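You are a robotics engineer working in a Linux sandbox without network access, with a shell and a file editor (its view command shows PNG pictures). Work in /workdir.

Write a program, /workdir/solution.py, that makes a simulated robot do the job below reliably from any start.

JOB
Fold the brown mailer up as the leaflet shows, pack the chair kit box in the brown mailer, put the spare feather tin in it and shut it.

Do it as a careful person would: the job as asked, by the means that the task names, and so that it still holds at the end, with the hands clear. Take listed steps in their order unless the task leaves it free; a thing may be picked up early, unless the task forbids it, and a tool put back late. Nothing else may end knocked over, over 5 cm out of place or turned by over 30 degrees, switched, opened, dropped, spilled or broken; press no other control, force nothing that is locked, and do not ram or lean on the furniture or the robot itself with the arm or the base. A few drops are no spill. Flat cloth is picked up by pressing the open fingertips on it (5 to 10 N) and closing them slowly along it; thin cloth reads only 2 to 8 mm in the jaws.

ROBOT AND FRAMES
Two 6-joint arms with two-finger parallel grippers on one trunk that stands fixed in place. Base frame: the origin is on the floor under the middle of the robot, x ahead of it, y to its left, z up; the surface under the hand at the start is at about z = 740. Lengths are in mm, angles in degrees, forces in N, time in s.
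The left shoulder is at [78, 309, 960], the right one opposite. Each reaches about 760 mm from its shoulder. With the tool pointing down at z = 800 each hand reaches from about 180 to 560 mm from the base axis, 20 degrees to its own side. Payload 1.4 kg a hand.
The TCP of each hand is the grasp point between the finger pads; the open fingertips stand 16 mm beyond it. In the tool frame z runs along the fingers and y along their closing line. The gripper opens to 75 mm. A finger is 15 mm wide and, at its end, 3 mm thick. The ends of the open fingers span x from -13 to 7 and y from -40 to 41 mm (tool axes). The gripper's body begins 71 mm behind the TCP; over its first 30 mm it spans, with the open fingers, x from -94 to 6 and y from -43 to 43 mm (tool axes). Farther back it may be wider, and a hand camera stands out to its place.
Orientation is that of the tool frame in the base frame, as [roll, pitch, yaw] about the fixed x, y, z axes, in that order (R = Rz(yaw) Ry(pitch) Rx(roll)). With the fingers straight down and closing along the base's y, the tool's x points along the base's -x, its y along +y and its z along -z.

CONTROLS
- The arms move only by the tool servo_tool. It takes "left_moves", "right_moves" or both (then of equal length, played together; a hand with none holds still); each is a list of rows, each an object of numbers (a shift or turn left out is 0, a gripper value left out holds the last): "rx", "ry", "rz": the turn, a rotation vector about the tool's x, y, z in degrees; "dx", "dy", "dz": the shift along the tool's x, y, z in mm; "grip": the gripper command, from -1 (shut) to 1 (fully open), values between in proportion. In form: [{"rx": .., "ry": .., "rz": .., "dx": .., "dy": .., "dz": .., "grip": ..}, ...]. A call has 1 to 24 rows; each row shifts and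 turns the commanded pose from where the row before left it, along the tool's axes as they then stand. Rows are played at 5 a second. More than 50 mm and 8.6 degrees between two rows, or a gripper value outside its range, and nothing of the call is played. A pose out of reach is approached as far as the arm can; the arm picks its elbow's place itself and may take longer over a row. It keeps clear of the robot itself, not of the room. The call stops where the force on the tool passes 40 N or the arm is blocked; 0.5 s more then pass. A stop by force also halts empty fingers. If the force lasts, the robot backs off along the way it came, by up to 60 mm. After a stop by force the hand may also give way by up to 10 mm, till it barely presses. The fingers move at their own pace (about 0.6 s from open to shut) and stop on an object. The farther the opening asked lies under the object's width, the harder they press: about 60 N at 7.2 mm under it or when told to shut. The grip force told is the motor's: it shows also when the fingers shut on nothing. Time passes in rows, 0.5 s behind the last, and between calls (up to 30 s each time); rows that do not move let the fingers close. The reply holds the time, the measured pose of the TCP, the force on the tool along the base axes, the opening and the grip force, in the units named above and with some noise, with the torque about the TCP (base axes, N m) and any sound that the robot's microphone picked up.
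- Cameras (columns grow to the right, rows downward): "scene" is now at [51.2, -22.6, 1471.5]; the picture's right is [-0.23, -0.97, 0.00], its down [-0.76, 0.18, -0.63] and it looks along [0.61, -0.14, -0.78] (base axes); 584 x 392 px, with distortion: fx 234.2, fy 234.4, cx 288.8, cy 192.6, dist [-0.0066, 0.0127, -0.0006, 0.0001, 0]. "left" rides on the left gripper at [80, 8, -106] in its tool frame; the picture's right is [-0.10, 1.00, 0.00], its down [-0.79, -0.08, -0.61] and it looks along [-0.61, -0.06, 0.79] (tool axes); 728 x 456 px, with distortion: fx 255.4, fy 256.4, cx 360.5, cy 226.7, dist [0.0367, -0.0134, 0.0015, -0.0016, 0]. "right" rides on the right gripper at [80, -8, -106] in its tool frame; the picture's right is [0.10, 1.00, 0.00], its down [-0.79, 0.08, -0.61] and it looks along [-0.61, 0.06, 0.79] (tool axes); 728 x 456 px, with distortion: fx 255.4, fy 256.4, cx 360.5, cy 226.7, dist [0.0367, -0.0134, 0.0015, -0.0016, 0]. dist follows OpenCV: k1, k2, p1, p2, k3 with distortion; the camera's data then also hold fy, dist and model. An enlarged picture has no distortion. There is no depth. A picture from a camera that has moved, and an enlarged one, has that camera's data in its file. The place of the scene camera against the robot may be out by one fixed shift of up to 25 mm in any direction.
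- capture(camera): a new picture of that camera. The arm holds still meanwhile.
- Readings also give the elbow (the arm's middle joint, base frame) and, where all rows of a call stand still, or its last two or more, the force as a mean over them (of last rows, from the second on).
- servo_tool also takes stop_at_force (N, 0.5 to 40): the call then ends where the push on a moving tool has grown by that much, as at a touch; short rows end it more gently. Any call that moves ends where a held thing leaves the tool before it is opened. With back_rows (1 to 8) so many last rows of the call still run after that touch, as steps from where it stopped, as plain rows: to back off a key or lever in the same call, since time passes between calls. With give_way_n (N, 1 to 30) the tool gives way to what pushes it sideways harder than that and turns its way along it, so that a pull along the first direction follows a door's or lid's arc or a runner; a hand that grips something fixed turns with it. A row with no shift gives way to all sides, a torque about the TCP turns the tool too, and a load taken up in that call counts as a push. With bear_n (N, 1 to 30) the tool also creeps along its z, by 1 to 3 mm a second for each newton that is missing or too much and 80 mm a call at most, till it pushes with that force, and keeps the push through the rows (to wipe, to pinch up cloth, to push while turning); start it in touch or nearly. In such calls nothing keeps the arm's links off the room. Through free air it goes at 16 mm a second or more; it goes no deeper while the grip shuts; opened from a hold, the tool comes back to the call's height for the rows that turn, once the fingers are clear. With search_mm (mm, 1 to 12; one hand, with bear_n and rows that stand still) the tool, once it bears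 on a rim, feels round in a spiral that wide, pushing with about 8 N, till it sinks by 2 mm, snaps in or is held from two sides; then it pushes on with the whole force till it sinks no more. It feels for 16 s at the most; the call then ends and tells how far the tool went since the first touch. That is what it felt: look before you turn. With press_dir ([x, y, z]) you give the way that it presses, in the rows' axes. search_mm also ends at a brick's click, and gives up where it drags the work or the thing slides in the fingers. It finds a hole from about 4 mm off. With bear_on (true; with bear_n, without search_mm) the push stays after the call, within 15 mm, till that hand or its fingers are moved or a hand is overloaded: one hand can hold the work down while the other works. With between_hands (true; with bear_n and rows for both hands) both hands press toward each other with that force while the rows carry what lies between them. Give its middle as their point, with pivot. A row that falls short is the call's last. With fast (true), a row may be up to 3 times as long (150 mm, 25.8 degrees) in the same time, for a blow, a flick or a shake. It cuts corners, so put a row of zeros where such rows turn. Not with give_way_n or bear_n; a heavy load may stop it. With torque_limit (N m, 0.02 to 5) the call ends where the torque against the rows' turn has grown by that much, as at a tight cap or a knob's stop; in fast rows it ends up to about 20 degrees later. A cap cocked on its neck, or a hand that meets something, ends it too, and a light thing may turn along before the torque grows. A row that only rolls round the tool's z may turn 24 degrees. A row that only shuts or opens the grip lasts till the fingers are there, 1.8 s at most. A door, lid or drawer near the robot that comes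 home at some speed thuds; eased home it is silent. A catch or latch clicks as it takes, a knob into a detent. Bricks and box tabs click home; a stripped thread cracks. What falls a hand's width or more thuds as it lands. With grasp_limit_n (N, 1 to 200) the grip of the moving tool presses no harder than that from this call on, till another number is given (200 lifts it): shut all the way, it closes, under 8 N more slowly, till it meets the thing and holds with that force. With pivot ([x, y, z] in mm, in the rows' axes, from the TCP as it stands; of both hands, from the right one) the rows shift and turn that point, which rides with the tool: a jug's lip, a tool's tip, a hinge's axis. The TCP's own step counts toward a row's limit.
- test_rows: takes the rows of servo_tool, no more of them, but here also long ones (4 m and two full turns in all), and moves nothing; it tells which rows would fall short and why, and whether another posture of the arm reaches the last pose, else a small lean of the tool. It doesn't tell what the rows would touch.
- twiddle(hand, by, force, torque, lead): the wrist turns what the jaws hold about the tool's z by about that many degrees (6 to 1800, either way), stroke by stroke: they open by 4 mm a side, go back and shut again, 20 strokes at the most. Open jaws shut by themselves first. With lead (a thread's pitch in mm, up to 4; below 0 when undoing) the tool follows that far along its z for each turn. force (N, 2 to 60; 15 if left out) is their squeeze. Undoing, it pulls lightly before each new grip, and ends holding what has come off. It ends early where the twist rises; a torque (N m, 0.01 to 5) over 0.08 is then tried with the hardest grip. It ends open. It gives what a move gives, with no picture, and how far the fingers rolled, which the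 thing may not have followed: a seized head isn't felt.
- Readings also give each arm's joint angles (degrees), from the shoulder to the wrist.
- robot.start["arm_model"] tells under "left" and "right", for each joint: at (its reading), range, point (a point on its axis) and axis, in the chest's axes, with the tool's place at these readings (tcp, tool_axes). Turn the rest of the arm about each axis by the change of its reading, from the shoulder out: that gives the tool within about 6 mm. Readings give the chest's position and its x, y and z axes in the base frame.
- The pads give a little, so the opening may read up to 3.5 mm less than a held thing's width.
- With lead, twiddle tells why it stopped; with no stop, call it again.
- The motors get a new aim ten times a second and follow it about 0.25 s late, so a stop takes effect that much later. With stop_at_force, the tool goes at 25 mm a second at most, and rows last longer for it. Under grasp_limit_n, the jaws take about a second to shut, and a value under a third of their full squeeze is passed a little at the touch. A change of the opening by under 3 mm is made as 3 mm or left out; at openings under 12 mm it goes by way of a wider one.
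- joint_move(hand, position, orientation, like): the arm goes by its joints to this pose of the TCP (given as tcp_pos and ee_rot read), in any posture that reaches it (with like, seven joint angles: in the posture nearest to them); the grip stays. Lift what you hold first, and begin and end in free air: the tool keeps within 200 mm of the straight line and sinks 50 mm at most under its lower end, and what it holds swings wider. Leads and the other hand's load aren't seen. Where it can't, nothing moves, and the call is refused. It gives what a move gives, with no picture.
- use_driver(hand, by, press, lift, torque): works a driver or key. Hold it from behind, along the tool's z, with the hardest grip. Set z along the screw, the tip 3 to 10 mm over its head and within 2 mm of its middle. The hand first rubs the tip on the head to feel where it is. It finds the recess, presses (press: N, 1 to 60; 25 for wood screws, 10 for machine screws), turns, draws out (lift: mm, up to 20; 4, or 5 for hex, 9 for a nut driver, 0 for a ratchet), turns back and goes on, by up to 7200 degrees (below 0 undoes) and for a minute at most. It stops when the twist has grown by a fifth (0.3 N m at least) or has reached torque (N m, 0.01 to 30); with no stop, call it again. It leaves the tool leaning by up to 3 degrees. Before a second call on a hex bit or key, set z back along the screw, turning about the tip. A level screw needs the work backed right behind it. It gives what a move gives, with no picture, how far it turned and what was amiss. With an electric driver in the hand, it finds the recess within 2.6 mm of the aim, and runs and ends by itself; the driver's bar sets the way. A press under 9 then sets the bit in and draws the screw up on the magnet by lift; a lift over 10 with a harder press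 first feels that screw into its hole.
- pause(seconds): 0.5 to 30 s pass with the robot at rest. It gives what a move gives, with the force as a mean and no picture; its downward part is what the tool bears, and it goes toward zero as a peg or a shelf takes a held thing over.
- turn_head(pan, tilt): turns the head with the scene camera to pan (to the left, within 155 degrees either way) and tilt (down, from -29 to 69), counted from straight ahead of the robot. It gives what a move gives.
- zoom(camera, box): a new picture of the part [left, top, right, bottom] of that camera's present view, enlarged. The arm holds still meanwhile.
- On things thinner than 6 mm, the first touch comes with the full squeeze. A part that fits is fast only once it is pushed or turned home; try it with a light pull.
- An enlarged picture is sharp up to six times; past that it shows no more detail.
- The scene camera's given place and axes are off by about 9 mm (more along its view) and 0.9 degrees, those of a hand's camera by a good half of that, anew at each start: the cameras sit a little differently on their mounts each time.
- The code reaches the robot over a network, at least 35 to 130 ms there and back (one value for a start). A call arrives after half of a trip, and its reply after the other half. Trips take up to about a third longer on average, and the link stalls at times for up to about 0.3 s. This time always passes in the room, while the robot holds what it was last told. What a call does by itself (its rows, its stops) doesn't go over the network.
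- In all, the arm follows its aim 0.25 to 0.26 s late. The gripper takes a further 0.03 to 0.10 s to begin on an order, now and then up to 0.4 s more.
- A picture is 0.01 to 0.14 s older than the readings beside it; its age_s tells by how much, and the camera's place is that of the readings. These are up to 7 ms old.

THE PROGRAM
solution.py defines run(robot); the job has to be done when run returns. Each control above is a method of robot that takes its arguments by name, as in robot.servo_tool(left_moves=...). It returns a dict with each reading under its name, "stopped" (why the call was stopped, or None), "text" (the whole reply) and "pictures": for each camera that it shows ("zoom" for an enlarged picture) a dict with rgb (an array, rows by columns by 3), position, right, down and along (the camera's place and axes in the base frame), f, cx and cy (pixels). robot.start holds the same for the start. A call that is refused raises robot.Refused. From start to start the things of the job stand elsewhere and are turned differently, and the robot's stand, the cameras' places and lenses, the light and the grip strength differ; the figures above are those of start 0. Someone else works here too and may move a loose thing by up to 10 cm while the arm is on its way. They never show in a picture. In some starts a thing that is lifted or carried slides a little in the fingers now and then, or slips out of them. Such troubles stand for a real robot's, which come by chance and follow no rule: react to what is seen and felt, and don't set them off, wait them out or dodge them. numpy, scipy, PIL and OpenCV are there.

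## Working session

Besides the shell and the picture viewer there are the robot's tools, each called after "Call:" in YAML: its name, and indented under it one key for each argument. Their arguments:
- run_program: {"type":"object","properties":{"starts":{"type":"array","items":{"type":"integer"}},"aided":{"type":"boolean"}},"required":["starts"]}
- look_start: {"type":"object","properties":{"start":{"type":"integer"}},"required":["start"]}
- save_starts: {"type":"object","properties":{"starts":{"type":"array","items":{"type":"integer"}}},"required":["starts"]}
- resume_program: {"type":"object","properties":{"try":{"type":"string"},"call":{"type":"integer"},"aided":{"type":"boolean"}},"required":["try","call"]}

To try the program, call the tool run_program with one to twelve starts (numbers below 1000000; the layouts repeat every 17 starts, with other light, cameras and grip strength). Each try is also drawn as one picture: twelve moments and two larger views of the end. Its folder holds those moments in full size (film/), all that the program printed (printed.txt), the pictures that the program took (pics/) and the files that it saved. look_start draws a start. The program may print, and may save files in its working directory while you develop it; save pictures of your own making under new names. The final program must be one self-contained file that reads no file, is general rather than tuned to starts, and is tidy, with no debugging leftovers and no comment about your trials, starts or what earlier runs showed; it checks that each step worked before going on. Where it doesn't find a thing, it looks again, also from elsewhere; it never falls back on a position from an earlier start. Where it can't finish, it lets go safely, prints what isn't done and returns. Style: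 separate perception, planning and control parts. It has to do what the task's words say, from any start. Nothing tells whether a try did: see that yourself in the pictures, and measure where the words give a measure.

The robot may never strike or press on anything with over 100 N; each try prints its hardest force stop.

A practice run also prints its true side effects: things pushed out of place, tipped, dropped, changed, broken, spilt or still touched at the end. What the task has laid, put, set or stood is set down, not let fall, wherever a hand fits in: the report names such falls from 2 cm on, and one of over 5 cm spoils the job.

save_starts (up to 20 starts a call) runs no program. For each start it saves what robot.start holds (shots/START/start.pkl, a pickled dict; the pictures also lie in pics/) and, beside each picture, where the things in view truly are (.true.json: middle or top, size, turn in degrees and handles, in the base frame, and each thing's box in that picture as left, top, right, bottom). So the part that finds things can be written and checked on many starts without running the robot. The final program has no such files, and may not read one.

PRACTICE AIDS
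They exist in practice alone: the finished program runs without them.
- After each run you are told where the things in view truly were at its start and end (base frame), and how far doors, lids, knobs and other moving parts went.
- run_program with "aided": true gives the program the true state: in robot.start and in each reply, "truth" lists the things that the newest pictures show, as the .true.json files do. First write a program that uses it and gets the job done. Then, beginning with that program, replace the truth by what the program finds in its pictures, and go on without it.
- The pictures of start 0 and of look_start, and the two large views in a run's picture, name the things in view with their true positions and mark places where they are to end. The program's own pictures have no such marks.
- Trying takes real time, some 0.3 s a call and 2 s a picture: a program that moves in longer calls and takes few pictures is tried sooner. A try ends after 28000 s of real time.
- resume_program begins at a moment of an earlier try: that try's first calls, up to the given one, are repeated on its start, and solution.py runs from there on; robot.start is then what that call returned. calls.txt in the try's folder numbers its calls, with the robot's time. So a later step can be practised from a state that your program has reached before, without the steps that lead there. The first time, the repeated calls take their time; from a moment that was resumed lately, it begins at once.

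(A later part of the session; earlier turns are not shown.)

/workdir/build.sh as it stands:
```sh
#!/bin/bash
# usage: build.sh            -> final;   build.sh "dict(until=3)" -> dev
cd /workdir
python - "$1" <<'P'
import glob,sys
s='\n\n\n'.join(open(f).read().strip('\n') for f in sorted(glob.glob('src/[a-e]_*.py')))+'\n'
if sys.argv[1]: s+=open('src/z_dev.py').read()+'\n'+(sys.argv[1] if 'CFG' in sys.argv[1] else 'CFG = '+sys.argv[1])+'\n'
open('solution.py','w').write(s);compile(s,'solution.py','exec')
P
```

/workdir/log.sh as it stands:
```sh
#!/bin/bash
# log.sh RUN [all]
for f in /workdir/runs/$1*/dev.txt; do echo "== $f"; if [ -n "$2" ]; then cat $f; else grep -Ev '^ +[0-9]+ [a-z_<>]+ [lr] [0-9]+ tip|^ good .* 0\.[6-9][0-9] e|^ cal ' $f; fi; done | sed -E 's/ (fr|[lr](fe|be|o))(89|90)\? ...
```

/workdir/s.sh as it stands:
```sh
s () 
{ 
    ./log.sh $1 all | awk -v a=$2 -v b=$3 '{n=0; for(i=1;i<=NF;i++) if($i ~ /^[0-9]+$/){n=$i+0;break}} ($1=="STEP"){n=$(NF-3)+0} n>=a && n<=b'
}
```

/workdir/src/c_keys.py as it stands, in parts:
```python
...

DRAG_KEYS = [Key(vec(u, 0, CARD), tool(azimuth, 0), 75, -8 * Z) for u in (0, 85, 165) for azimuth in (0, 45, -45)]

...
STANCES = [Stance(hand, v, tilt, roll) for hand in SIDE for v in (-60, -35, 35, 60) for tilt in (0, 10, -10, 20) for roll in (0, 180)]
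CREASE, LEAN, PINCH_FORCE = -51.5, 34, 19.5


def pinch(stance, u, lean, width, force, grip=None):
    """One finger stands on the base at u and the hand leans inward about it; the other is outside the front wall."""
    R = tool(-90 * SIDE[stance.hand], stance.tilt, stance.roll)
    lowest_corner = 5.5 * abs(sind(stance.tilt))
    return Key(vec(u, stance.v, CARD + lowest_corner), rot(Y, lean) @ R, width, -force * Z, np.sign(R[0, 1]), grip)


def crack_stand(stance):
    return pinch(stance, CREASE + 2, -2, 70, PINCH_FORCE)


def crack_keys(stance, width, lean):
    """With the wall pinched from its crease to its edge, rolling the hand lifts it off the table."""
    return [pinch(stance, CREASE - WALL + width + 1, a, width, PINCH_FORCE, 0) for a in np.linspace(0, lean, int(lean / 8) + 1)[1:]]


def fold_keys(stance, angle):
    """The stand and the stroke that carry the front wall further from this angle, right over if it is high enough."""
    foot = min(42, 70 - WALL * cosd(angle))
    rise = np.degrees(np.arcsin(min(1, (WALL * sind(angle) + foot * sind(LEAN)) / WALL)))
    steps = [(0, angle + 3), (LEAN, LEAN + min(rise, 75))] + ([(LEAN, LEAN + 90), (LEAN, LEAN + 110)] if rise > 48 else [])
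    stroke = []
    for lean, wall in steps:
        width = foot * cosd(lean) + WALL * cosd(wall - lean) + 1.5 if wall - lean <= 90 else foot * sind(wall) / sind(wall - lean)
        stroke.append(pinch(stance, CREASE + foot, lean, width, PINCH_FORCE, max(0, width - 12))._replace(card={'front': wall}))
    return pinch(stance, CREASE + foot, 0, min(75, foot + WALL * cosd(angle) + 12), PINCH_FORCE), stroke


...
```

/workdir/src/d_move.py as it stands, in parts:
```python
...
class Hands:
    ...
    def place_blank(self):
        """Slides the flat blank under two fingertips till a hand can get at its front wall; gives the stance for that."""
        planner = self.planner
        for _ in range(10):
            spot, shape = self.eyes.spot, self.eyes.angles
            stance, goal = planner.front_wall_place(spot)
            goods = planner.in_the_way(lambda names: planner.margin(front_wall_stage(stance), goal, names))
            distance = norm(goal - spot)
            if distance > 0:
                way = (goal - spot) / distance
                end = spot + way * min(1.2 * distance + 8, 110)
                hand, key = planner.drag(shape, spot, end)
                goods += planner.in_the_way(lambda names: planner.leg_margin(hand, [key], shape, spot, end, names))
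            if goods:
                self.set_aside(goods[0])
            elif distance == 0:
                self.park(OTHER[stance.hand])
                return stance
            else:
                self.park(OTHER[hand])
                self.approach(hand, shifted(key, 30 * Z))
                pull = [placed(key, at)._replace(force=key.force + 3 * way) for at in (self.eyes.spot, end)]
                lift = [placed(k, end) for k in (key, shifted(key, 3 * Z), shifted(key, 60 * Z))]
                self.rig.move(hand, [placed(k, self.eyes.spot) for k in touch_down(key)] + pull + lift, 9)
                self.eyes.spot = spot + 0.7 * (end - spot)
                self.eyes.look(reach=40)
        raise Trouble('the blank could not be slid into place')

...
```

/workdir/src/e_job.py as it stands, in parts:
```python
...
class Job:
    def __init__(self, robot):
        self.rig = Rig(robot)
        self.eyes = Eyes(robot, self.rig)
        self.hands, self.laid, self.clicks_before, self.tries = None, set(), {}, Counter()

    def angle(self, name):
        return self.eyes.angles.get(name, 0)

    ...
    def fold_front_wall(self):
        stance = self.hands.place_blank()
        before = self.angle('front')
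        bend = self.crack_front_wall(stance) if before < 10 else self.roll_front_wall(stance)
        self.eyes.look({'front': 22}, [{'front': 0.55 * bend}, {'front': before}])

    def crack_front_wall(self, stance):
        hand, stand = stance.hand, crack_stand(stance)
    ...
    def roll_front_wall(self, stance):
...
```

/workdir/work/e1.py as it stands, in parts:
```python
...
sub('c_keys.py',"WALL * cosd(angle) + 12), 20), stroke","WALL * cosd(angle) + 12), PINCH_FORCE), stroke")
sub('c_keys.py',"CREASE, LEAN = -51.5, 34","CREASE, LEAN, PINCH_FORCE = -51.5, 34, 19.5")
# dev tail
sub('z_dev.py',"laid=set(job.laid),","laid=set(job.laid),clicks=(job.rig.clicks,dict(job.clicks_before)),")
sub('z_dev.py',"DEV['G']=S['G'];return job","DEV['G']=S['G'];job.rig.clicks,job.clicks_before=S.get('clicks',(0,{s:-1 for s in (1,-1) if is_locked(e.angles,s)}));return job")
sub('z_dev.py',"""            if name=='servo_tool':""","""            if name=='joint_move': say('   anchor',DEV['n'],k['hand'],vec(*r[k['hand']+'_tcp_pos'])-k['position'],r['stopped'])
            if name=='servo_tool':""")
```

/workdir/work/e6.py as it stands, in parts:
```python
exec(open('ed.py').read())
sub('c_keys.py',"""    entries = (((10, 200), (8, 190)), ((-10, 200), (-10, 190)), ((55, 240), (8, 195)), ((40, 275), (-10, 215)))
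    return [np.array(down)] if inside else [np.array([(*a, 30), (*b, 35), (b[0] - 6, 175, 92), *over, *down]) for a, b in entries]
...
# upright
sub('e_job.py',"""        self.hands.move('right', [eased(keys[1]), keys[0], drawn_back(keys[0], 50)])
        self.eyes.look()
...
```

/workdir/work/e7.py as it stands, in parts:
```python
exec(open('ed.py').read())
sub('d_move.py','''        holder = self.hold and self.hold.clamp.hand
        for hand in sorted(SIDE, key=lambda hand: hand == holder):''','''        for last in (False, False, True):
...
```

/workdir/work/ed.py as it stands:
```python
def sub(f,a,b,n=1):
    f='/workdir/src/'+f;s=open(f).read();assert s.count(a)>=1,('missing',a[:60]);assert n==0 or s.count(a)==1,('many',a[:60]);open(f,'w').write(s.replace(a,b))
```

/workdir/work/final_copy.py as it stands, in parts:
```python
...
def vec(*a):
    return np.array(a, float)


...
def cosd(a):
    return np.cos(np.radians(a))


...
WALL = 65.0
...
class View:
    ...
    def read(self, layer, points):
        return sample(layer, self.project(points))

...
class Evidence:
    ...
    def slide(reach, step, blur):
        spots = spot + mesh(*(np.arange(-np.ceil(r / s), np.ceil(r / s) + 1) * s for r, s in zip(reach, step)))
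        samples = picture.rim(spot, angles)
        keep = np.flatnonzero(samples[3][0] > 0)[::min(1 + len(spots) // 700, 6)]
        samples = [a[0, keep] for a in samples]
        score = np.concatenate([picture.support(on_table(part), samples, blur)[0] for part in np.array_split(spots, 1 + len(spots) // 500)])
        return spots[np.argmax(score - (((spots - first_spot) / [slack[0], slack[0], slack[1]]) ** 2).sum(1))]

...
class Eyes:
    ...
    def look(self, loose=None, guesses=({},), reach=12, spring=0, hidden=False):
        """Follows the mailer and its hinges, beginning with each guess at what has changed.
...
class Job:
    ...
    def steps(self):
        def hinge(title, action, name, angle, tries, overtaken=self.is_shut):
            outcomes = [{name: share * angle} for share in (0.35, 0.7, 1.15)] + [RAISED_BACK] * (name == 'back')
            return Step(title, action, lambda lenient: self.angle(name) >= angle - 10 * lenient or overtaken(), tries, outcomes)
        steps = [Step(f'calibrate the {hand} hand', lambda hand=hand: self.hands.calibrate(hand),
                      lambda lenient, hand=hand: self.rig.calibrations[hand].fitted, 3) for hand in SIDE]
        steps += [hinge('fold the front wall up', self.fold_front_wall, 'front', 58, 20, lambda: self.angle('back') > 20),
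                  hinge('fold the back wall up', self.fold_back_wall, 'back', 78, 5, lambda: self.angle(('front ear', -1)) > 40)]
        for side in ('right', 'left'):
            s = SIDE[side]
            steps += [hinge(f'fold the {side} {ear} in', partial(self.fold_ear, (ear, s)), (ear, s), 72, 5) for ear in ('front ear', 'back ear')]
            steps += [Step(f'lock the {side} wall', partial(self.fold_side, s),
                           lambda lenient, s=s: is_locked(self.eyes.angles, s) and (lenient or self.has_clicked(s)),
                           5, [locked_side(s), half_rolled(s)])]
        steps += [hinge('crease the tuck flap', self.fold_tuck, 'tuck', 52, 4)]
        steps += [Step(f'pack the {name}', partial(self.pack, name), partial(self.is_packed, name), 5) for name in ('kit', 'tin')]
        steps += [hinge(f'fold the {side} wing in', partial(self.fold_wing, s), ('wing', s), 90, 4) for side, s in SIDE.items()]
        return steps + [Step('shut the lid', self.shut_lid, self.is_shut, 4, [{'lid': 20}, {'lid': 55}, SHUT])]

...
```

```bash
cd /workdir; . s.sh; s 109_start44 145 190 | cut -c1-150
```

```text
survey [402.3 -302 13.5] leaflet [608 190 -2] table [260 -670] {'kit': array([502.5, 85 , -37 ]), 'tin': array([398 , 95.5, 0 ])}
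 look 145 0.63:168 [339 -140 0] e[1.1 -0.2 -0.5] 
 take 145 ('left', 'front', 45, 20, 0)
 146 let_go r 23 tip [-70 41 85] lead [2 1 2] 0.4 F [1 0 -2] w 71.8
 147 park r 19 tip [-140 -372 243] lead [1 -1 0] 0.5 F [2 -4 3] w 71.8
 look 148 0.59:237 [345 -141 -1] e[1.2 0 -0.7] fr71
 good 149 kit [481 96 -37] 0.91 e[4.1 -1.2 -0.5]
 good 149 tin [339 277 0] 0.83 e[3.7 0.1 0 ]
 150 approach l 21 tip [-65 45 89] lead [-1 -0 -2] 0.4 F [-4 5 1] w 71.4
 look 151 0.55:105 [345 -141 -1] e[1.2 0 -0.7] fr71
 152 take l 22 tip [-51 45 34] lead [-0 -0 -2] 0.3 F [-2 2 1] w 2.1
 153 take l 8 tip [-48 44 35] lead [-3 1 -3] 0.8 F [-0 0 0] w 2.1
 154 take l 5 tip [-49 45 33] lead [-13 19 -25] 5.0 F [-3 3 8] w 2.1
 look 155 0.62:153 [350 -141 -2] e[1.8 0.5 -0 ] 
 156 approach r 12 tip [201 -162 47] lead [1 0 -1] 0.3 F [-1 -0 3] w 0.0
 157 lever_under_lid l 8 tip [-66 59 95] lead [0 -5 5] 0.8 F [2 -2 -1] w 2.4
 158 lever_under_lid r 11 tip [256 -51 18] lead [2 2 -2] 0.4 F [-9 2 5] w 0.0
 159 lever_under_lid l 5 tip [-50 24 54] lead [-10 21 -19] 5.6 F [-3 5 2] w 2.4
 160 let_go l 22 tip [-71 47 83] lead [0 -1 4] 0.5 F [2 -2 -3] w 71.4
 look 161 0.53:96 [357 -154 -3] e[2.3 -1.3 -0.2] fr70
 162 press_on l 3 tip [-12 20 110] lead [0 -0 -1] 0.3 F [7 -7 -0] w 50.4
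 163 press_on l 2 tip [-12 20 52] lead [0 0 -3] 0.1 F [1 -1 1] w 50.4
 164 press_on l 15 tip [-15 21 2] lead [-45 69 -83] 16.2 F [-3 3 24] w 50.4
 165 lever_under_lid r 21 tip [70 -49 168] lead [-0 0 0] 0.3 F [4 -2 -2] w 0.0
 167 lever_under_lid r 12 tip [240 -49 73] lead [1 2 -2] 0.2 F [-5 1 2] w 0.0
 168 lift_off l 12 tip [-14 22 84] lead [2 -2 5] 0.6 F [1 -0 -1] w 50.4
 look 169 0.37:98/0.50:136 [357 -154 -3] e[2.3 -1.3 -0.2] fr70
TROUBLE 169 the finger missed the lid ['lever_under_lid']
 170 back_off l 10 tip [-15 48 150] lead [0 -1 4] 0.6 F [-1 0 -2] w 72.4
 171 back_off r 10 tip [213 -102 100] lead [3 -0 4] 0.7 F [4 -1 -2] w 0.0
 look 172 0.55:179/0.56:181/0.54:169/0.40:127/0.40:124 [357 -153 -3] e[2.3 -0.5 -0.2] fr71 lw6?
 173 park l 22 tip [-175 659 249] lead [-0 -2 1] 0.2 F [4 5 2] w 72.4
 174 park r 14 tip [-141 -368 243] lead [1 2 -1] 0.2 F [3 -2 0] w 0.0
 look 175 0.61:243/0.62:245/0.61:241/0.36:128/0.37:126 [357 -153 -3] e[2.3 -0.5 -0.2] fr71 lw2?
 good 176 kit [481 96 -37] 0.91 e[4.1 -1.2 -0.5]
 good 176 tin [339 277 0] 0.83 e[3.7 0.1 0 ]
STEP 3 fold the back wall up call 176 t=374.2 real 383 
 take 176 ('left', 'front', 45, 20, 0)
 177 approach l 22 tip [-66 46 90] lead [-0 -1 -3] 0.6 F [2 -2 0] w 72.4
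 look 178 0.55:104 [357 -154 -3] e[2.3 -1.1 -0.2] fr71 lw2?
 179 take l 22 tip [-50 44 35] lead [-1 1 -3] 0.6 F [-0 -1 0] w 2.1
 180 take l 8 tip [-49 43 35] lead [-3 2 -3] 0.7 F [0 -0 1] w 2.1
 181 take l 5 tip [-49 44 33] lead [-13 19 -27] 5.0 F [-4 5 9] w 2.1
 look 182 0.60:147 [361 -155 -3] e[1.1 -0.4 -0.5] lw2?
 183 approach r 12 tip [202 -165 48] lead [1 3 -2] 0.4 F [-8 5 3] w 0.0
 184 lever_under_lid l 8 tip [-66 60 96] lead [1 -5 4] 1.0 F [3 -3 -2] w 2.1
 185 lever_under_lid r 11 tip [256 -51 19] lead [1 2 -3] 0.2 F [4 -2 -1] w 0.0
 186 lever_under_lid l 5 tip [-56 49 36] lead [-3 -3 -1] 0.8 F [-3 3 1] w 2.1
 187 let_go l 22 tip [-71 48 83] lead [1 -2 4] 0.3 F [-2 5 -1] w 71.8
 look 188 0.50:98 [369 -148 1] e[3.2 -3 0.1] fr67(72) ba9(2) li-0(2) lw2?
 189 press_on l 2 tip [-14 19 111] lead [1 0 -2] 0.5 F [1 -1 -1] w 49.7
 190 press_on l 2 tip [-11 21 53] lead [-1 -1 -4] 0.3 F [-7 7 1] w 49.7
```

```bash
cd /workdir/work; cat > e8.py <<'E'
exec(open('ed.py').read())
sub('c_keys.py','''steps = [(0, angle + 3), (LEAN''','''steps = [(3, angle + 3), (LEAN''')
sub('c_keys.py','''        stroke.append(pinch(stance, CREASE + foot, lean, width, PINCH_FORCE, max(0, width - 12))._replace(card={'front': wall}))
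    return pinch(stance, CREASE + foot, 0, min(75, foot + WALL * cosd(angle) + 12), PINCH_FORCE), stroke''',
'''        force = PINCH_FORCE - 3 * (lean < LEAN)
        stroke.append(pinch(stance, CREASE + foot, lean, width, force, max(0, width - 12))._replace(card={'front': wall}))
    return pinch(stance, CREASE + foot, 3, min(75, foot + WALL * cosd(angle) + 12), PINCH_FORCE - 3), stroke''')
sub('d_move.py','''                way = (goal - spot) / distance
                end = spot + way * min(1.2 * distance + 8, 110)''','''                way = (goal - spot) / distance
                end = spot + way * (min(distance, 90) + DRAG_LAG)''')
sub('d_move.py','''self.eyes.spot = spot + 0.7 * (end - spot)''','''self.eyes.spot = end - way * DRAG_LAG''')
sub('c_keys.py','''DRAG_KEYS = [''','''DRAG_LAG = 22
DRAG_KEYS = [''')
E
python e8.py; cd ..; ./build.sh "dict(until=3,fails=9)"
```

```text
(no output)
```

Call:
run_program:
  starts: [51,44,42,46]
  aided: true

```text
start 51: the program ran to its end; ended at 305 s after 161 calls; force stops 1, the hardest at 40 N; side effects: none; picture: runs/110_start51/film.png
truly, at the start (base frame, mm): brown mailer middle [408.0, -193.0, 741.0], turned -100.0 degrees; chair kit box middle [512.0, 184.0, 751.0], turned -18.0 degrees; brown mailer inside top [412.0, -193.0, 743.0], turned -100.0 degrees; spare feather tin middle [347.0, 88.0, 749.0], turned -21.0 degrees; brown mailer front wall middle [326.0, -178.0, 741.0], turned to 0.0 degrees (shut 90.0, open 0.0); brown mailer right front ear middle [306.0, -299.0, 741.0], turned to -0.0 degrees (shut 90.0, open 0.0); brown mailer left front ear middle [349.0, -58.0, 741.0], turned to -0.0 degrees (shut 90.0, open 0.0); brown mailer right outer wall middle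 [384.0, -327.0, 741.0], turned to -0.0 degrees (shut 90.0, open 0.0); brown mailer left outer wall middle [433.0, -59.0, 741.0], turned to -0.0 degrees (shut 90.0, open 0.0); brown mailer right wall top middle [378.0, -362.0, 741.0], turned to -0.0 degrees (shut 90.0, open 0.0); brown mailer back wall middle [491.0, -208.0, 741.0], turned to -0.0 degrees (shut 90.0, open 0.0); brown mailer left wall top middle [439.0, -24.0, 741.0], turned to -0.0 degrees (shut 90.0, open 0.0); brown mailer right inner wall middle [372.0, -396.0, 741.0], turned to -0.0 degrees (shut 90.0, open 0.0); brown mailer right back ear middle [468.0, -328.0, 741.0], turned to 0.0 degrees (shut 90.0, open 0.0); brown mailer left back ear middle [511.0, -87.0, 741.0], turned to 0.0 degrees (shut 90.0, open 0.0); brown mailer left inner wall middle [445.0, 11.0, 741.0], turned to -0.0 degrees (shut 90.0, open 0.0)
truly, at the end (base frame, mm): brown mailer middle [411.0, -189.0, 742.0], turned -102.0 degrees; chair kit box middle [512.0, 184.0, 751.0], turned -18.0 degrees; brown mailer inside top [415.0, -190.0, 743.0], turned -102.0 degrees; spare feather tin middle [347.0, 88.0, 749.0], turned -21.0 degrees; brown mailer right front ear middle [327.0, -297.0, 771.0], turned to 0.7 degrees (shut 90.0, open 0.0); brown mailer front wall middle [352.0, -177.0, 772.0], turned to 72.9 degrees (shut 90.0, open 0.0); brown mailer right outer wall middle [383.0, -322.0, 742.0], turned to 0.1 degrees (shut 90.0, open 0.0); brown mailer right wall top middle [376.0, -357.0, 742.0], turned to -0.1 degrees (shut 90.0, open 0.0); brown mailer right inner wall middle [368.0, -392.0, 742.0], turned to -0.1 degrees (shut 90.0, open 0.0); brown mailer right back ear middle [467.0, -326.0, 742.0], turned to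 0.4 degrees (shut 90.0, open 0.0); brown mailer back wall middle [494.0, -207.0, 742.0], turned to -0.0 degrees (shut 90.0, open 0.0); brown mailer left front ear middle [378.0, -57.0, 771.0], turned to 0.0 degrees (shut 90.0, open 0.0); brown mailer left outer wall middle [440.0, -56.0, 742.0], turned to 0.2 degrees (shut 90.0, open 0.0); brown mailer left back ear middle [518.0, -87.0, 742.0], turned to 0.2 degrees (shut 90.0, open 0.0); brown mailer right lid wing middle [550.0, -337.0, 742.0], turned to 0.4 degrees (shut 90.0, open 0.0); brown mailer lid middle [574.0, -224.0, 742.0], turned to 0.1 degrees (shut 90.0, open 0.0)
truly, parts that move: brown mailer front wall turns from 90 (shut) to 0 (open) degrees: 0 at the start, -2.2 to 127.2 on the way, 72.9 at the end; brown mailer right front ear turns from 90 (shut) to 0 (open) degrees: -0 at the start, -0 to 1.5 on the way, 0.7 at the end; brown mailer left front ear turns from 90 (shut) to 0 (open) degrees: -0 at the start, -0 to 0.1 on the way, 0 at the end; brown mailer right outer wall turns from 90 (shut) to 0 (open) degrees: -0 at the start, -0 to 0.7 on the way, 0.1 at the end; brown mailer left outer wall turns from 90 (shut) to 0 (open) degrees: -0 at the start, -0.2 to 0.2 on the way, 0.2 at the end; brown mailer right wall top turns from 90 (shut) to 0 (open) degrees: -0 at the start, -0.1 to -0 on the way, -0.1 at the end; brown mailer back wall turns from 90 (shut) to 0 (open) degrees: -0 at the start, -0.1 to 0.3 on the way, -0 at the end; brown mailer left wall top turns from 90 (shut) to 0 (open) degrees: -0 at the start, -0 to -0 on the way, -0 at the end
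0 1 2 2 Trouble in the step "fold the front wall up": the right hand was stopped: stopped in row 3 (right hand): the force on the tool passed its limit at 40 N (the readings are from after the stop); the commanded pose is now the measured one
2 2 2 2 2 2 2 GAVE UP until

start 44: the program ran to its end; ended at 226 s after 120 calls; force stops 0; side effects: none; picture: runs/110_start44/film.png
truly, at the start (base frame, mm): brown mailer middle [395.0, -289.0, 741.0], turned -76.0 degrees; chair kit box middle [488.0, 100.0, 751.0], turned 144.0 degrees; brown mailer inside top [399.0, -288.0, 743.0], turned -76.0 degrees; spare feather tin middle [385.0, 109.0, 749.0], turned 115.0 degrees; brown mailer front wall middle [314.0, -310.0, 741.0], turned to 0.0 degrees (shut 90.0, open 0.0); brown mailer left front ear middle [285.0, -191.0, 741.0], turned to -0.0 degrees (shut 90.0, open 0.0); brown mailer back wall middle [476.0, -269.0, 741.0], turned to -0.0 degrees (shut 90.0, open 0.0); brown mailer right front ear middle [345.0, -429.0, 741.0], turned to -0.0 degrees (shut 90.0, open 0.0); brown mailer left outer wall middle [361.0, -158.0, 741.0], turned to -0.0 degrees (shut 90.0, open 0.0); brown mailer right outer wall middle [429.0, -421.0, 741.0], turned to -0.0 degrees (shut 90.0, open 0.0); brown mailer left wall top middle [352.0, -123.0, 741.0], turned to -0.0 degrees (shut 90.0, open 0.0); brown mailer left back ear middle [444.0, -150.0, 741.0], turned to 0.0 degrees (shut 90.0, open 0.0); brown mailer right back ear middle [505.0, -388.0, 741.0], turned to 0.0 degrees (shut 90.0, open 0.0); brown mailer right wall top middle [438.0, -456.0, 741.0], turned to -0.0 degrees (shut 90.0, open 0.0); brown mailer left inner wall middle [344.0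, -89.0, 741.0], turned to -0.0 degrees (shut 90.0, open 0.0); brown mailer lid middle [556.0, -248.0, 741.0], turned to -0.0 degrees (shut 90.0, open 0.0)
truly, at the end (base frame, mm): brown mailer middle [410.0, -283.0, 742.0], turned -75.0 degrees; chair kit box middle [488.0, 100.0, 751.0], turned 144.0 degrees; brown mailer inside top [414.0, -282.0, 743.0], turned -75.0 degrees; spare feather tin middle [385.0, 109.0, 749.0], turned 115.0 degrees; brown mailer front wall middle [350.0, -298.0, 772.0], turned to 70.7 degrees (shut 90.0, open 0.0); brown mailer right front ear middle [382.0, -417.0, 771.0], turned to 0.1 degrees (shut 90.0, open 0.0); brown mailer right outer wall middle [445.0, -414.0, 742.0], turned to 0.4 degrees (shut 90.0, open 0.0); brown mailer left front ear middle [320.0, -180.0, 771.0], turned to 0.0 degrees (shut 90.0, open 0.0); brown mailer right wall top middle [454.0, -449.0, 742.0], turned to -0.1 degrees (shut 90.0, open 0.0); brown mailer back wall middle [492.0, -261.0, 742.0], turned to -0.0 degrees (shut 90.0, open 0.0); brown mailer right back ear middle [521.0, -381.0, 742.0], turned to 0.5 degrees (shut 90.0, open 0.0); brown mailer left outer wall middle [376.0, -151.0, 742.0], turned to 0.4 degrees (shut 90.0, open 0.0); brown mailer right inner wall middle [463.0, -483.0, 742.0], turned to -0.1 degrees (shut 90.0, open 0.0); brown mailer left back ear middle [459.0, -143.0, 742.0], turned to 0.1 degrees (shut 90.0, open 0.0); brown mailer left wall top middle [367.0, -116.0, 742.0], turned to -0.1 degrees (shut 90.0, open 0.0); brown mailer lid middle [571.0, -241.0, 742.0], turned to -0.0 degrees (shut 90.0, open 0.0)
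truly, parts that move: brown mailer front wall turns from 90 (shut) to 0 (open) degrees: 0 at the start, 0 to 124.2 on the way, 70.7 at the end; brown mailer left front ear turns from 90 (shut) to 0 (open) degrees: -0 at the start, -0 to -0 on the way, 0 at the end; brown mailer back wall turns from 90 (shut) to 0 (open) degrees: -0 at the start, -0.1 to 0.1 on the way, -0 at the end; brown mailer right front ear turns from 90 (shut) to 0 (open) degrees: -0 at the start, -0 to 0.2 on the way, 0.1 at the end; brown mailer left outer wall turns from 90 (shut) to 0 (open) degrees: -0 at the start, -0 to 0.4 on the way, 0.4 at the end; brown mailer right outer wall turns from 90 (shut) to 0 (open) degrees: -0 at the start, -0 to 0.6 on the way, 0.4 at the end; brown mailer left wall top turns from 90 (shut) to 0 (open) degrees: -0 at the start, -0.1 to -0 on the way, -0.1 at the end; brown mailer left back ear turns from 90 (shut) to 0 (open) degrees: 0 at the start, 0 to 0.1 on the way, 0.1 at the end
0 1 2 2 2 2 2 2 2 GAVE UP until

start 42: the program ran to its end; ended at 607 s after 217 calls; force stops 1, the hardest at 40 N; side effects: none; picture: runs/110_start42/film.png
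truly, at the start (base frame, mm): brown mailer middle [416.0, -217.0, 741.0], turned -58.0 degrees; chair kit box middle [488.0, 302.0, 751.0], turned 97.0 degrees; brown mailer inside top [419.0, -215.0, 743.0], turned -58.0 degrees; spare feather tin middle [362.0, 133.0, 749.0], turned -175.0 degrees; brown mailer left front ear middle [281.0, -157.0, 741.0], turned to -0.0 degrees (shut 90.0, open 0.0); brown mailer left outer wall middle [343.0, -102.0, 741.0], turned to -0.0 degrees (shut 90.0, open 0.0); brown mailer left inner wall middle [305.0, -42.0, 741.0], turned to -0.0 degrees (shut 90.0, open 0.0); brown mailer left wall top middle [324.0, -71.0, 741.0], turned to -0.0 degrees (shut 90.0, open 0.0); brown mailer front wall middle [345.0, -261.0, 741.0], turned to 0.0 degrees (shut 90.0, open 0.0); brown mailer left back ear middle [420.0, -69.0, 741.0], turned to 0.0 degrees (shut 90.0, open 0.0); brown mailer left lid wing middle [495.0, -30.0, 741.0], turned to 0.0 degrees (shut 90.0, open 0.0); brown mailer back wall middle [487.0, -172.0, 741.0], turned to -0.0 degrees (shut 90.0, open 0.0); brown mailer right front ear middle [412.0, -364.0, 741.0], turned to -0.0 degrees (shut 90.0, open 0.0); brown mailer lid middle [557.0, -128.0, 741.0], turned to -0.0 degrees (shut 90.0, open 0.0); brown mailer right outer wall middle [489.0, -332.0, 741.0], turned to -0.0 degrees (shut 90.0, open 0.0); brown mailer right back ear middle [551.0, -276.0, 741.0], turned to 0.0 degrees (shut 90.0, open 0.0)
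truly, at the end (base frame, mm): brown mailer middle [414.0, -219.0, 742.0], turned -56.0 degrees; chair kit box middle [488.0, 302.0, 751.0], turned 97.0 degrees; brown mailer inside top [417.0, -217.0, 743.0], turned -56.0 degrees; spare feather tin middle [362.0, 133.0, 749.0], turned -175.0 degrees; brown mailer front wall middle [349.0, -263.0, 760.0], turned to 35.2 degrees (shut 90.0, open 0.0); brown mailer left front ear middle [281.0, -161.0, 759.0], turned to 0.1 degrees (shut 90.0, open 0.0); brown mailer left outer wall middle [337.0, -107.0, 742.0], turned to 0.3 degrees (shut 90.0, open 0.0); brown mailer right front ear middle [419.0, -364.0, 759.0], turned to 0.0 degrees (shut 90.0, open 0.0); brown mailer left wall top middle [317.0, -77.0, 742.0], turned to -0.2 degrees (shut 90.0, open 0.0); brown mailer back wall middle [483.0, -172.0, 742.0], turned to -0.0 degrees (shut 90.0, open 0.0); brown mailer left back ear middle [413.0, -71.0, 742.0], turned to 0.4 degrees (shut 90.0, open 0.0); brown mailer left inner wall middle [297.0, -48.0, 742.0], turned to -0.1 degrees (shut 90.0, open 0.0); brown mailer right outer wall middle [490.0, -331.0, 742.0], turned to 0.1 degrees (shut 90.0, open 0.0); brown mailer right wall top middle [510.0, -361.0, 742.0], turned to -0.1 degrees (shut 90.0, open 0.0); brown mailer right back ear middle [551.0, -274.0, 742.0], turned to 0.1 degrees (shut 90.0, open 0.0); brown mailer lid middle [551.0, -125.0, 742.0], turned to 0.0 degrees (shut 90.0, open 0.0)
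truly, parts that move: brown mailer left front ear turns from 90 (shut) to 0 (open) degrees: -0 at the start, -0 to 0.1 on the way, 0.1 at the end; brown mailer left outer wall turns from 90 (shut) to 0 (open) degrees: -0 at the start, -0 to 1 on the way, 0.3 at the end; brown mailer left inner wall turns from 90 (shut) to 0 (open) degrees: -0 at the start, -0.1 to -0 on the way, -0.1 at the end; brown mailer left wall top turns from 90 (shut) to 0 (open) degrees: -0 at the start, -0.2 to -0 on the way, -0.2 at the end; brown mailer front wall turns from 90 (shut) to 0 (open) degrees: 0 at the start, -0.3 to 64.9 on the way, 35.2 at the end; brown mailer left back ear turns from 90 (shut) to 0 (open) degrees: 0 at the start, 0 to 0.4 on the way, 0.4 at the end; brown mailer left lid wing turns from 90 (shut) to 0 (open) degrees: 0 at the start, 0 to 0 on the way, 0 at the end; brown mailer back wall turns from 90 (shut) to 0 (open) degrees: -0 at the start, -0.4 to -0 on the way, -0 at the end
0 1 2 2 2 2 2 2 2 2 2 2 2 2 Trouble in the step "fold the front wall up": the right hand was stopped: stopped in row 21 (right hand): the force on the tool passed its limit at 40 N (the readings are from after the stop); the commanded pose is now the measured one
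2 2 2 2 2 2 2 2 TODO ['fold the front wall up']

start 46: the program ran to its end; ended at 275 s after 123 calls; force stops 0; side effects: none; picture: runs/110_start46/film.png
truly, at the start (base frame, mm): brown mailer middle [329.0, -244.0, 741.0], turned -91.0 degrees; chair kit box middle [233.0, 151.0, 751.0], turned 85.0 degrees; brown mailer inside top [333.0, -244.0, 743.0], turned -91.0 degrees; spare feather tin middle [364.0, 66.0, 749.0], turned -46.0 degrees; brown mailer right outer wall middle [327.0, -380.0, 741.0], turned to -0.0 degrees (shut 90.0, open 0.0); brown mailer back wall middle [413.0, -246.0, 741.0], turned to -0.0 degrees (shut 90.0, open 0.0); brown mailer right back ear middle [410.0, -368.0, 741.0], turned to 0.0 degrees (shut 90.0, open 0.0); brown mailer right wall top middle [326.0, -416.0, 741.0], turned to -0.0 degrees (shut 90.0, open 0.0); brown mailer front wall middle [245.0, -243.0, 741.0], turned to 0.0 degrees (shut 90.0, open 0.0); brown mailer right front ear middle [245.0, -366.0, 741.0], turned to -0.0 degrees (shut 90.0, open 0.0); brown mailer right inner wall middle [326.0, -451.0, 741.0], turned to -0.0 degrees (shut 90.0, open 0.0); brown mailer right lid wing middle [493.0, -363.0, 741.0], turned to 0.0 degrees (shut 90.0, open 0.0); brown mailer lid middle [496.0, -247.0, 741.0], turned to -0.0 degrees (shut 90.0, open 0.0); brown mailer left back ear middle [414.0, -123.0, 741.0], turned to 0.0 degrees (shut 90.0, open 0.0); brown mailer left outer wall middle [331.0, -108.0, 741.0], turned to -0.0 degrees (shut 90.0, open 0.0); brown mailer left front ear middle [249.0, -120.0, 741.0], turned to -0.0 degrees (shut 90.0, open 0.0)
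truly, at the end (base frame, mm): brown mailer middle [352.0, -248.0, 742.0], turned -93.0 degrees; chair kit box middle [233.0, 151.0, 751.0], turned 85.0 degrees; brown mailer inside top [356.0, -248.0, 743.0], turned -93.0 degrees; spare feather tin middle [364.0, 66.0, 749.0], turned -46.0 degrees; brown mailer left front ear middle [297.0, -123.0, 771.0], turned to 0.8 degrees (shut 90.0, open 0.0); brown mailer front wall middle [290.0, -245.0, 772.0], turned to 70.7 degrees (shut 90.0, open 0.0); brown mailer left outer wall middle [359.0, -112.0, 742.0], turned to 0.4 degrees (shut 90.0, open 0.0); brown mailer left wall top middle [361.0, -76.0, 742.0], turned to -0.1 degrees (shut 90.0, open 0.0); brown mailer left inner wall middle [363.0, -42.0, 742.0], turned to -0.1 degrees (shut 90.0, open 0.0); brown mailer left back ear middle [441.0, -130.0, 742.0], turned to 0.4 degrees (shut 90.0, open 0.0); brown mailer back wall middle [437.0, -252.0, 742.0], turned to -0.0 degrees (shut 90.0, open 0.0); brown mailer right front ear middle [285.0, -367.0, 771.0], turned to -0.0 degrees (shut 90.0, open 0.0); brown mailer right outer wall middle [346.0, -384.0, 742.0], turned to 0.0 degrees (shut 90.0, open 0.0); brown mailer right back ear middle [429.0, -375.0, 742.0], turned to 0.2 degrees (shut 90.0, open 0.0); brown mailer left lid wing middle [524.0, -141.0, 742.0], turned to 0.1 degrees (shut 90.0, open 0.0); brown mailer right wall top middle [344.0, -420.0, 742.0], turned to -0.0 degrees (shut 90.0, open 0.0)
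truly, parts that move: brown mailer right outer wall turns from 90 (shut) to 0 (open) degrees: -0 at the start, -0 to 0.7 on the way, 0 at the end; brown mailer back wall turns from 90 (shut) to 0 (open) degrees: -0 at the start, -0.1 to 0.1 on the way, -0 at the end; brown mailer right back ear turns from 90 (shut) to 0 (open) degrees: 0 at the start, 0 to 0.2 on the way, 0.2 at the end; brown mailer right wall top turns from 90 (shut) to 0 (open) degrees: -0 at the start, -0.1 to -0 on the way, -0 at the end; brown mailer front wall turns from 90 (shut) to 0 (open) degrees: 0 at the start, 0 to 123.5 on the way, 70.7 at the end; brown mailer right front ear turns from 90 (shut) to 0 (open) degrees: -0 at the start, -0 to -0 on the way, -0 at the end; brown mailer right inner wall turns from 90 (shut) to 0 (open) degrees: -0 at the start, -0 to -0 on the way, -0 at the end; brown mailer right lid wing turns from 90 (shut) to 0 (open) degrees: 0 at the start, 0 to 0 on the way, 0 at the end
0 1 2 2 2 2 2 2 2 GAVE UP until
```

```bash
cd /workdir; . s.sh; for r in 110_start42 109_start42 109_start41; do echo $r; s $r 70 135 | grep -v "approach\|STEP\|good\|park\|anchor\|back_off" | grep -v "lead \[-\?[0-9] -\?[0-9] -\?[0-9]\]" | grep -v "look.* [0-9.]*:[0-9]* \[" | sed 's/_front_wall//; s/e\[.*\]//' | cut -c1-100; done
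```

```text
110_start42
 73 crack r 12 tip [-90 35 1] lead [-48 13 -24] 10.5 F [-0 4 20] w 70.0
 74 crack r 6 tip [-90 35 1] lead [-48 13 -24] 10.7 F [-1 3 21] w 62.0
 75 crack r 2 tip [-90 35 1] lead [-48 13 -24] 10.7 F [-0 4 21] w 62.0
 76 crack r 7 tip [-80 34 12] lead [-19 13 -27] 6.2 F [1 2 14] w 43.2
 78 crack r 2 tip [-94 34 18] lead [-5 13 -33] 5.4 F [2 2 18] w 69.0
 80 crack r 9 tip [-91 36 2] lead [-47 12 -25] 10.1 F [4 4 22] w 69.2
 81 crack r 6 tip [-94 36 2] lead [-45 12 -25] 9.7 F [3 3 22] w 60.4
 82 crack r 2 tip [-97 30 2] lead [-41 18 -25] 10.6 F [0 3 19] w 0.0
 83 crack r 10 tip [-92 29 3] lead [-12 17 -34] 6.6 F [4 1 17] w 0.0
 85 crack r 2 tip [-119 29 23] lead [15 17 -55] 9.9 F [3 2 23] w 69.0
 look 88 0.75:191/0.75:193 [407 -215 32]  
 91 crack r 12 tip [-90 35 0] lead [-49 13 -24] 10.5 F [1 3 22] w 70.0
 92 crack r 6 tip [-90 35 0] lead [-48 14 -24] 10.9 F [-1 4 22] w 61.6
 93 crack r 2 tip [-90 35 0] lead [-48 14 -24] 10.9 F [-1 4 22] w 61.6
 94 crack r 7 tip [-83 34 15] lead [-16 13 -30] 5.7 F [-0 2 16] w 61.4
 96 crack r 2 tip [-86 33 16] lead [-13 14 -31] 5.7 F [1 1 17] w 70.0
 98 crack r 9 tip [-90 35 0] lead [-48 14 -24] 10.4 F [2 3 22] w 70.2
 99 crack r 6 tip [-89 35 1] lead [-49 14 -24] 10.9 F [-1 4 21] w 62.4
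 100 crack r 2 tip [-89 35 1] lead [-49 14 -24] 10.9 F [-0 3 21] w 62.2
 101 crack r 11 tip [-77 34 13] lead [-5 12 -31] 4.9 F [-0 1 14] w 32.8
 103 crack r 2 tip [-103 35 26] lead [21 10 -43] 8.5 F [1 1 15] w 68.6
 look 106 0.74:187/0.74:187 [403 -218 33]  fr11(7)
 109 roll r 22 tip [-76 32 19] lead [5 3 -35] 2.3 F [-1 0 16] w 57.4
 look 112 0.72:197/0.72:197 [404 -218 33]  fr11(7)
 115 roll r 22 tip [-76 34 19] lead [6 1 -35] 2.4 F [-1 -0 15] w 57.2
 look 118 0.73:197/0.73:199 [404 -217 33]  fr11(7)
 121 roll r 22 tip [-77 33 19] lead [6 3 -35] 2.9 F [-1 0 16] w 57.2
 look 124 0.74:199/0.74:200 [404 -217 33]  fr11(7)
 127 roll r 22 tip [-77 34 20] lead [6 1 -35] 3.0 F [-3 -0 16] w 57.0
 look 130 0.72:193/0.72:194 [404 -217 33]  fr10(7)
 133 roll r 22 tip [-73 32 20] lead [2 3 -35] 1.9 F [-1 -0 17] w 58.6
109_start42
 73 crack r 12 tip [-90 37 0] lead [-48 11 -24] 10.2 F [1 1 21] w 70.0
 74 crack r 6 tip [-90 36 0] lead [-48 12 -24] 10.5 F [-1 3 22] w 62.8
 75 crack r 2 tip [-90 36 0] lead [-48 12 -24] 10.5 F [-0 3 21] w 62.6
 76 crack r 7 tip [-83 35 15] lead [-16 12 -29] 5.7 F [0 1 18] w 62.0
 78 crack r 2 tip [-86 35 16] lead [-13 12 -31] 5.5 F [1 2 18] w 69.6
 80 crack r 9 tip [-90 36 1] lead [-48 12 -24] 10.3 F [1 2 21] w 70.0
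 81 crack r 6 tip [-90 36 1] lead [-48 12 -25] 10.7 F [-0 3 20] w 62.4
 82 crack r 2 tip [-90 36 1] lead [-48 12 -25] 10.8 F [1 2 20] w 62.4
 83 crack r 11 tip [-78 34 15] lead [-4 11 -33] 4.9 F [-1 2 13] w 42.8
 85 crack r 2 tip [-102 36 26] lead [20 9 -44] 8.3 F [2 2 16] w 69.2
 look 88 0.74:190/0.75:191 [405 -218 34]  fr9
 91 crack r 12 tip [-89 37 0] lead [-44 13 -21] 8.8 F [2 -0 21] w 69.8
 92 crack r 6 tip [-89 36 1] lead [-44 13 -21] 8.7 F [-1 0 23] w 62.0
 93 crack r 2 tip [-89 37 1] lead [-44 13 -21] 8.8 F [-0 -1 23] w 62.0
 94 crack r 7 tip [-82 36 14] lead [-11 3 -27] 2.5 F [0 -1 17] w 61.6
 96 crack r 2 tip [-85 35 16] lead [-8 3 -29] 1.3 F [-0 -1 18] w 69.2
 98 crack r 9 tip [-87 36 1] lead [-47 13 -21] 8.9 F [-1 -1 23] w 69.6
 99 crack r 6 tip [-89 36 1] lead [-45 13 -21] 8.9 F [-1 -0 23] w 62.0
 100 crack r 2 tip [-89 36 1] lead [-45 13 -21] 8.9 F [-1 -1 23] w 62.0
 101 crack r 11 tip [-78 35 20] lead [4 0 -37] 2.5 F [1 0 17] w 60.2
 103 crack r 2 tip [-82 35 23] lead [8 -0 -40] 3.2 F [2 -1 18] w 69.6
 look 106 0.74:199/0.74:198 [403 -219 34]  fr23(20)
 >> 109 stopped in row 15 (right hand): the force on the tool passed its limit at 40 N (the readings
TROUBLE 109 the right hand was stopped: stopped in row 15 (right hand): the force on the tool passed
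 look 111 0.73:185/0.73:184/0.73:183/0.73:181 [408 -216 34]  fr23
 look 114 0.72:277/0.72:277/0.72:277/0.71:270 [408 -215 34]  fr23
 119 roll r 26 tip [-72 36 19] lead [0 7 -37] 3.1 F [-0 0 16] w 57.6
 look 122 0.72:163/0.72:163 [411 -214 34]  fr29
 126 roll r 26 tip [-62 35 18] lead [-9 11 -37] 5.1 F [-0 -0 14] w 52.6
 look 129 0.72:163/0.72:162 [410 -214 34]  fr45
 133 roll r 33 tip [-43 34 6] lead [8 12 -45] 6.1 F [-1 1 14] w 9.8
109_start41
 71 crack r 2 tip [-87 -60 16] lead [-18 -20 -34] 7.1 F [-0 -1 18] w 69.8
 73 crack r 10 tip [-91 -61 -1] lead [-52 -27 -28] 12.1 F [1 -1 21] w 70.1
 74 crack r 6 tip [-91 -60 -1] lead [-52 -28 -28] 12.3 F [-1 -2 22] w 62.6
 75 crack r 2 tip [-91 -60 -0] lead [-52 -28 -28] 12.4 F [-1 -1 22] w 62.6
 76 crack r 11 tip [-78 -61 9] lead [-10 -15 -28] 5.2 F [1 0 12] w 17.0
 78 crack r 2 tip [-104 -63 25] lead [17 -13 -44] 8.4 F [2 0 15] w 68.6
 look 81 0.65:190/0.65:191 [405 -100 1]  fr8
 84 crack r 13 tip [-89 -60 -1] lead [-53 -29 -26] 11.5 F [-2 -1 21] w 69.6
 85 crack r 6 tip [-91 -61 -1] lead [-50 -28 -26] 11.2 F [1 0 18] w 62.2
 86 crack r 2 tip [-91 -61 -1] lead [-50 -28 -26] 11.2 F [0 1 18] w 62.2
 87 crack r 7 tip [-84 -59 13] lead [-18 -18 -30] 5.4 F [-1 -1 18] w 61.7
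 89 crack r 2 tip [-87 -59 15] lead [-15 -17 -32] 4.9 F [0 0 19] w 69.1
 91 crack r 10 tip [-91 -61 -2] lead [-50 -27 -25] 11.1 F [2 0 19] w 69.6
 92 crack r 6 tip [-90 -60 -1] lead [-51 -28 -26] 11.4 F [-1 -2 20] w 61.9
 93 crack r 2 tip [-90 -60 -1] lead [-51 -28 -26] 11.4 F [-1 -1 20] w 61.9
 94 crack r 11 tip [-79 -60 19] lead [-5 -13 -38] 4.2 F [-1 -0 17] w 60.2
 96 crack r 2 tip [-83 -59 22] lead [-1 -13 -41] 4.6 F [0 -0 17] w 69.6
 look 99 0.63:161/0.64:160 [404 -101 1]  fr23
 103 roll r 26 tip [-74 -60 19] lead [-2 -13 -38] 3.9 F [-2 -2 17] w 57.8
 look 106 0.61:166/0.59:164 [408 -101 1]  fr29
 110 roll r 26 tip [-61 -59 16] lead [-10 -14 -38] 4.4 F [-1 -1 17] w 52.1
 look 113 0.59:154/0.59:152 [407 -102 1]  fr45
 117 roll r 34 tip [-46 -60 4] lead [10 -12 -46] 6.0 F [2 -0 15] w 2.4
 look 121 0.60:168/0.60:165 [408 -102 1]  fr70
 take 121 ('left', 'front', 45, 20, 0)
 129 take l 4 tip [-48 43 35] lead [-14 15 -26] 4.8 F [4 -5 6] w 2.4
 carry 130 [342 -140 0]
 131 carry l 9 tip [-125 12 34] lead [-11 15 -25] 4.0 F [-1 1 9] w 2.4
```

```bash
cd /workdir/work; cat > e9.py <<'E'
exec(open('ed.py').read())
sub('c_keys.py','''        force = PINCH_FORCE - 3 * (lean < LEAN)
        stroke.append(pinch(stance, CREASE + foot, lean, width, force, max(0, width - 12))._replace(card={'front': wall}))
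    return pinch(stance, CREASE + foot, 3, min(75, foot + WALL * cosd(angle) + 12), PINCH_FORCE - 3), stroke''',
'''        stroke.append(pinch(stance, CREASE + foot, lean, width, max(0, width - 12))._replace(card={'front': wall}))
    return pinch(stance, CREASE + foot, 3, min(75, foot + WALL * cosd(angle) + 12)), stroke''')
sub('c_keys.py','''CREASE, LEAN, PINCH_FORCE = -51.5, 34, 19.5


def pinch(stance, u, lean, width, force, grip=None):
    """One finger stands on the base at u and the hand leans inward about it; the other is outside the front wall."""
''','''CREASE, LEAN = -51.5, 34


def pinch(stance, u, lean, width, grip=None):
    """One finger stands on the base at u and the hand leans inward about it; the other is outside the front wall.

    While the fingers squeeze, the arm also pushes inward, so that the standing finger does not slide.
    """
    force = vec(0, 0, -18.5) if grip is None else vec(3.5, 0, -19.5 - lean / 20)
''')
sub('c_keys.py','''width, -force * Z, np.sign(R[0, 1]), grip)''','''width, force, np.sign(R[0, 1]), grip)''')
sub('c_keys.py','''-2, 70, PINCH_FORCE)''','''-2, 70)''')
sub('c_keys.py','''a, width, PINCH_FORCE, 0)''','''a, width, 0)''')
sub('e_job.py','''        before = self.angle('front')
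        bend = self.crack_front_wall(stance) if before < 10 else self.roll_front_wall(stance)
        self.eyes.look({'front': 22}, [{'front': 0.55 * bend}, {'front': before}])
''','''        before = self.angle('front')
        bend = self.crack_front_wall(stance) if before < 13 + 12 * self.stalled else self.roll_front_wall(stance)
        self.eyes.look({'front': 22}, [{'front': 0.55 * bend}, {'front': before}])
        self.stalled = self.angle('front') < before + 2 and not self.stalled
''')
sub('e_job.py','''        self.hands, self.laid, self.clicks_before, self.tries = None, set(), {}, Counter()
''','''        self.hands, self.tries = None, Counter()
        self.stalled, self.clicks_before, self.laid = False, {}, set()
''')
E
python e9.py; cd ..; grep -n PINCH_FORCE src/*.py; ./build.sh "dict(until=3,fails=9)"
```

```text
(no output)
```

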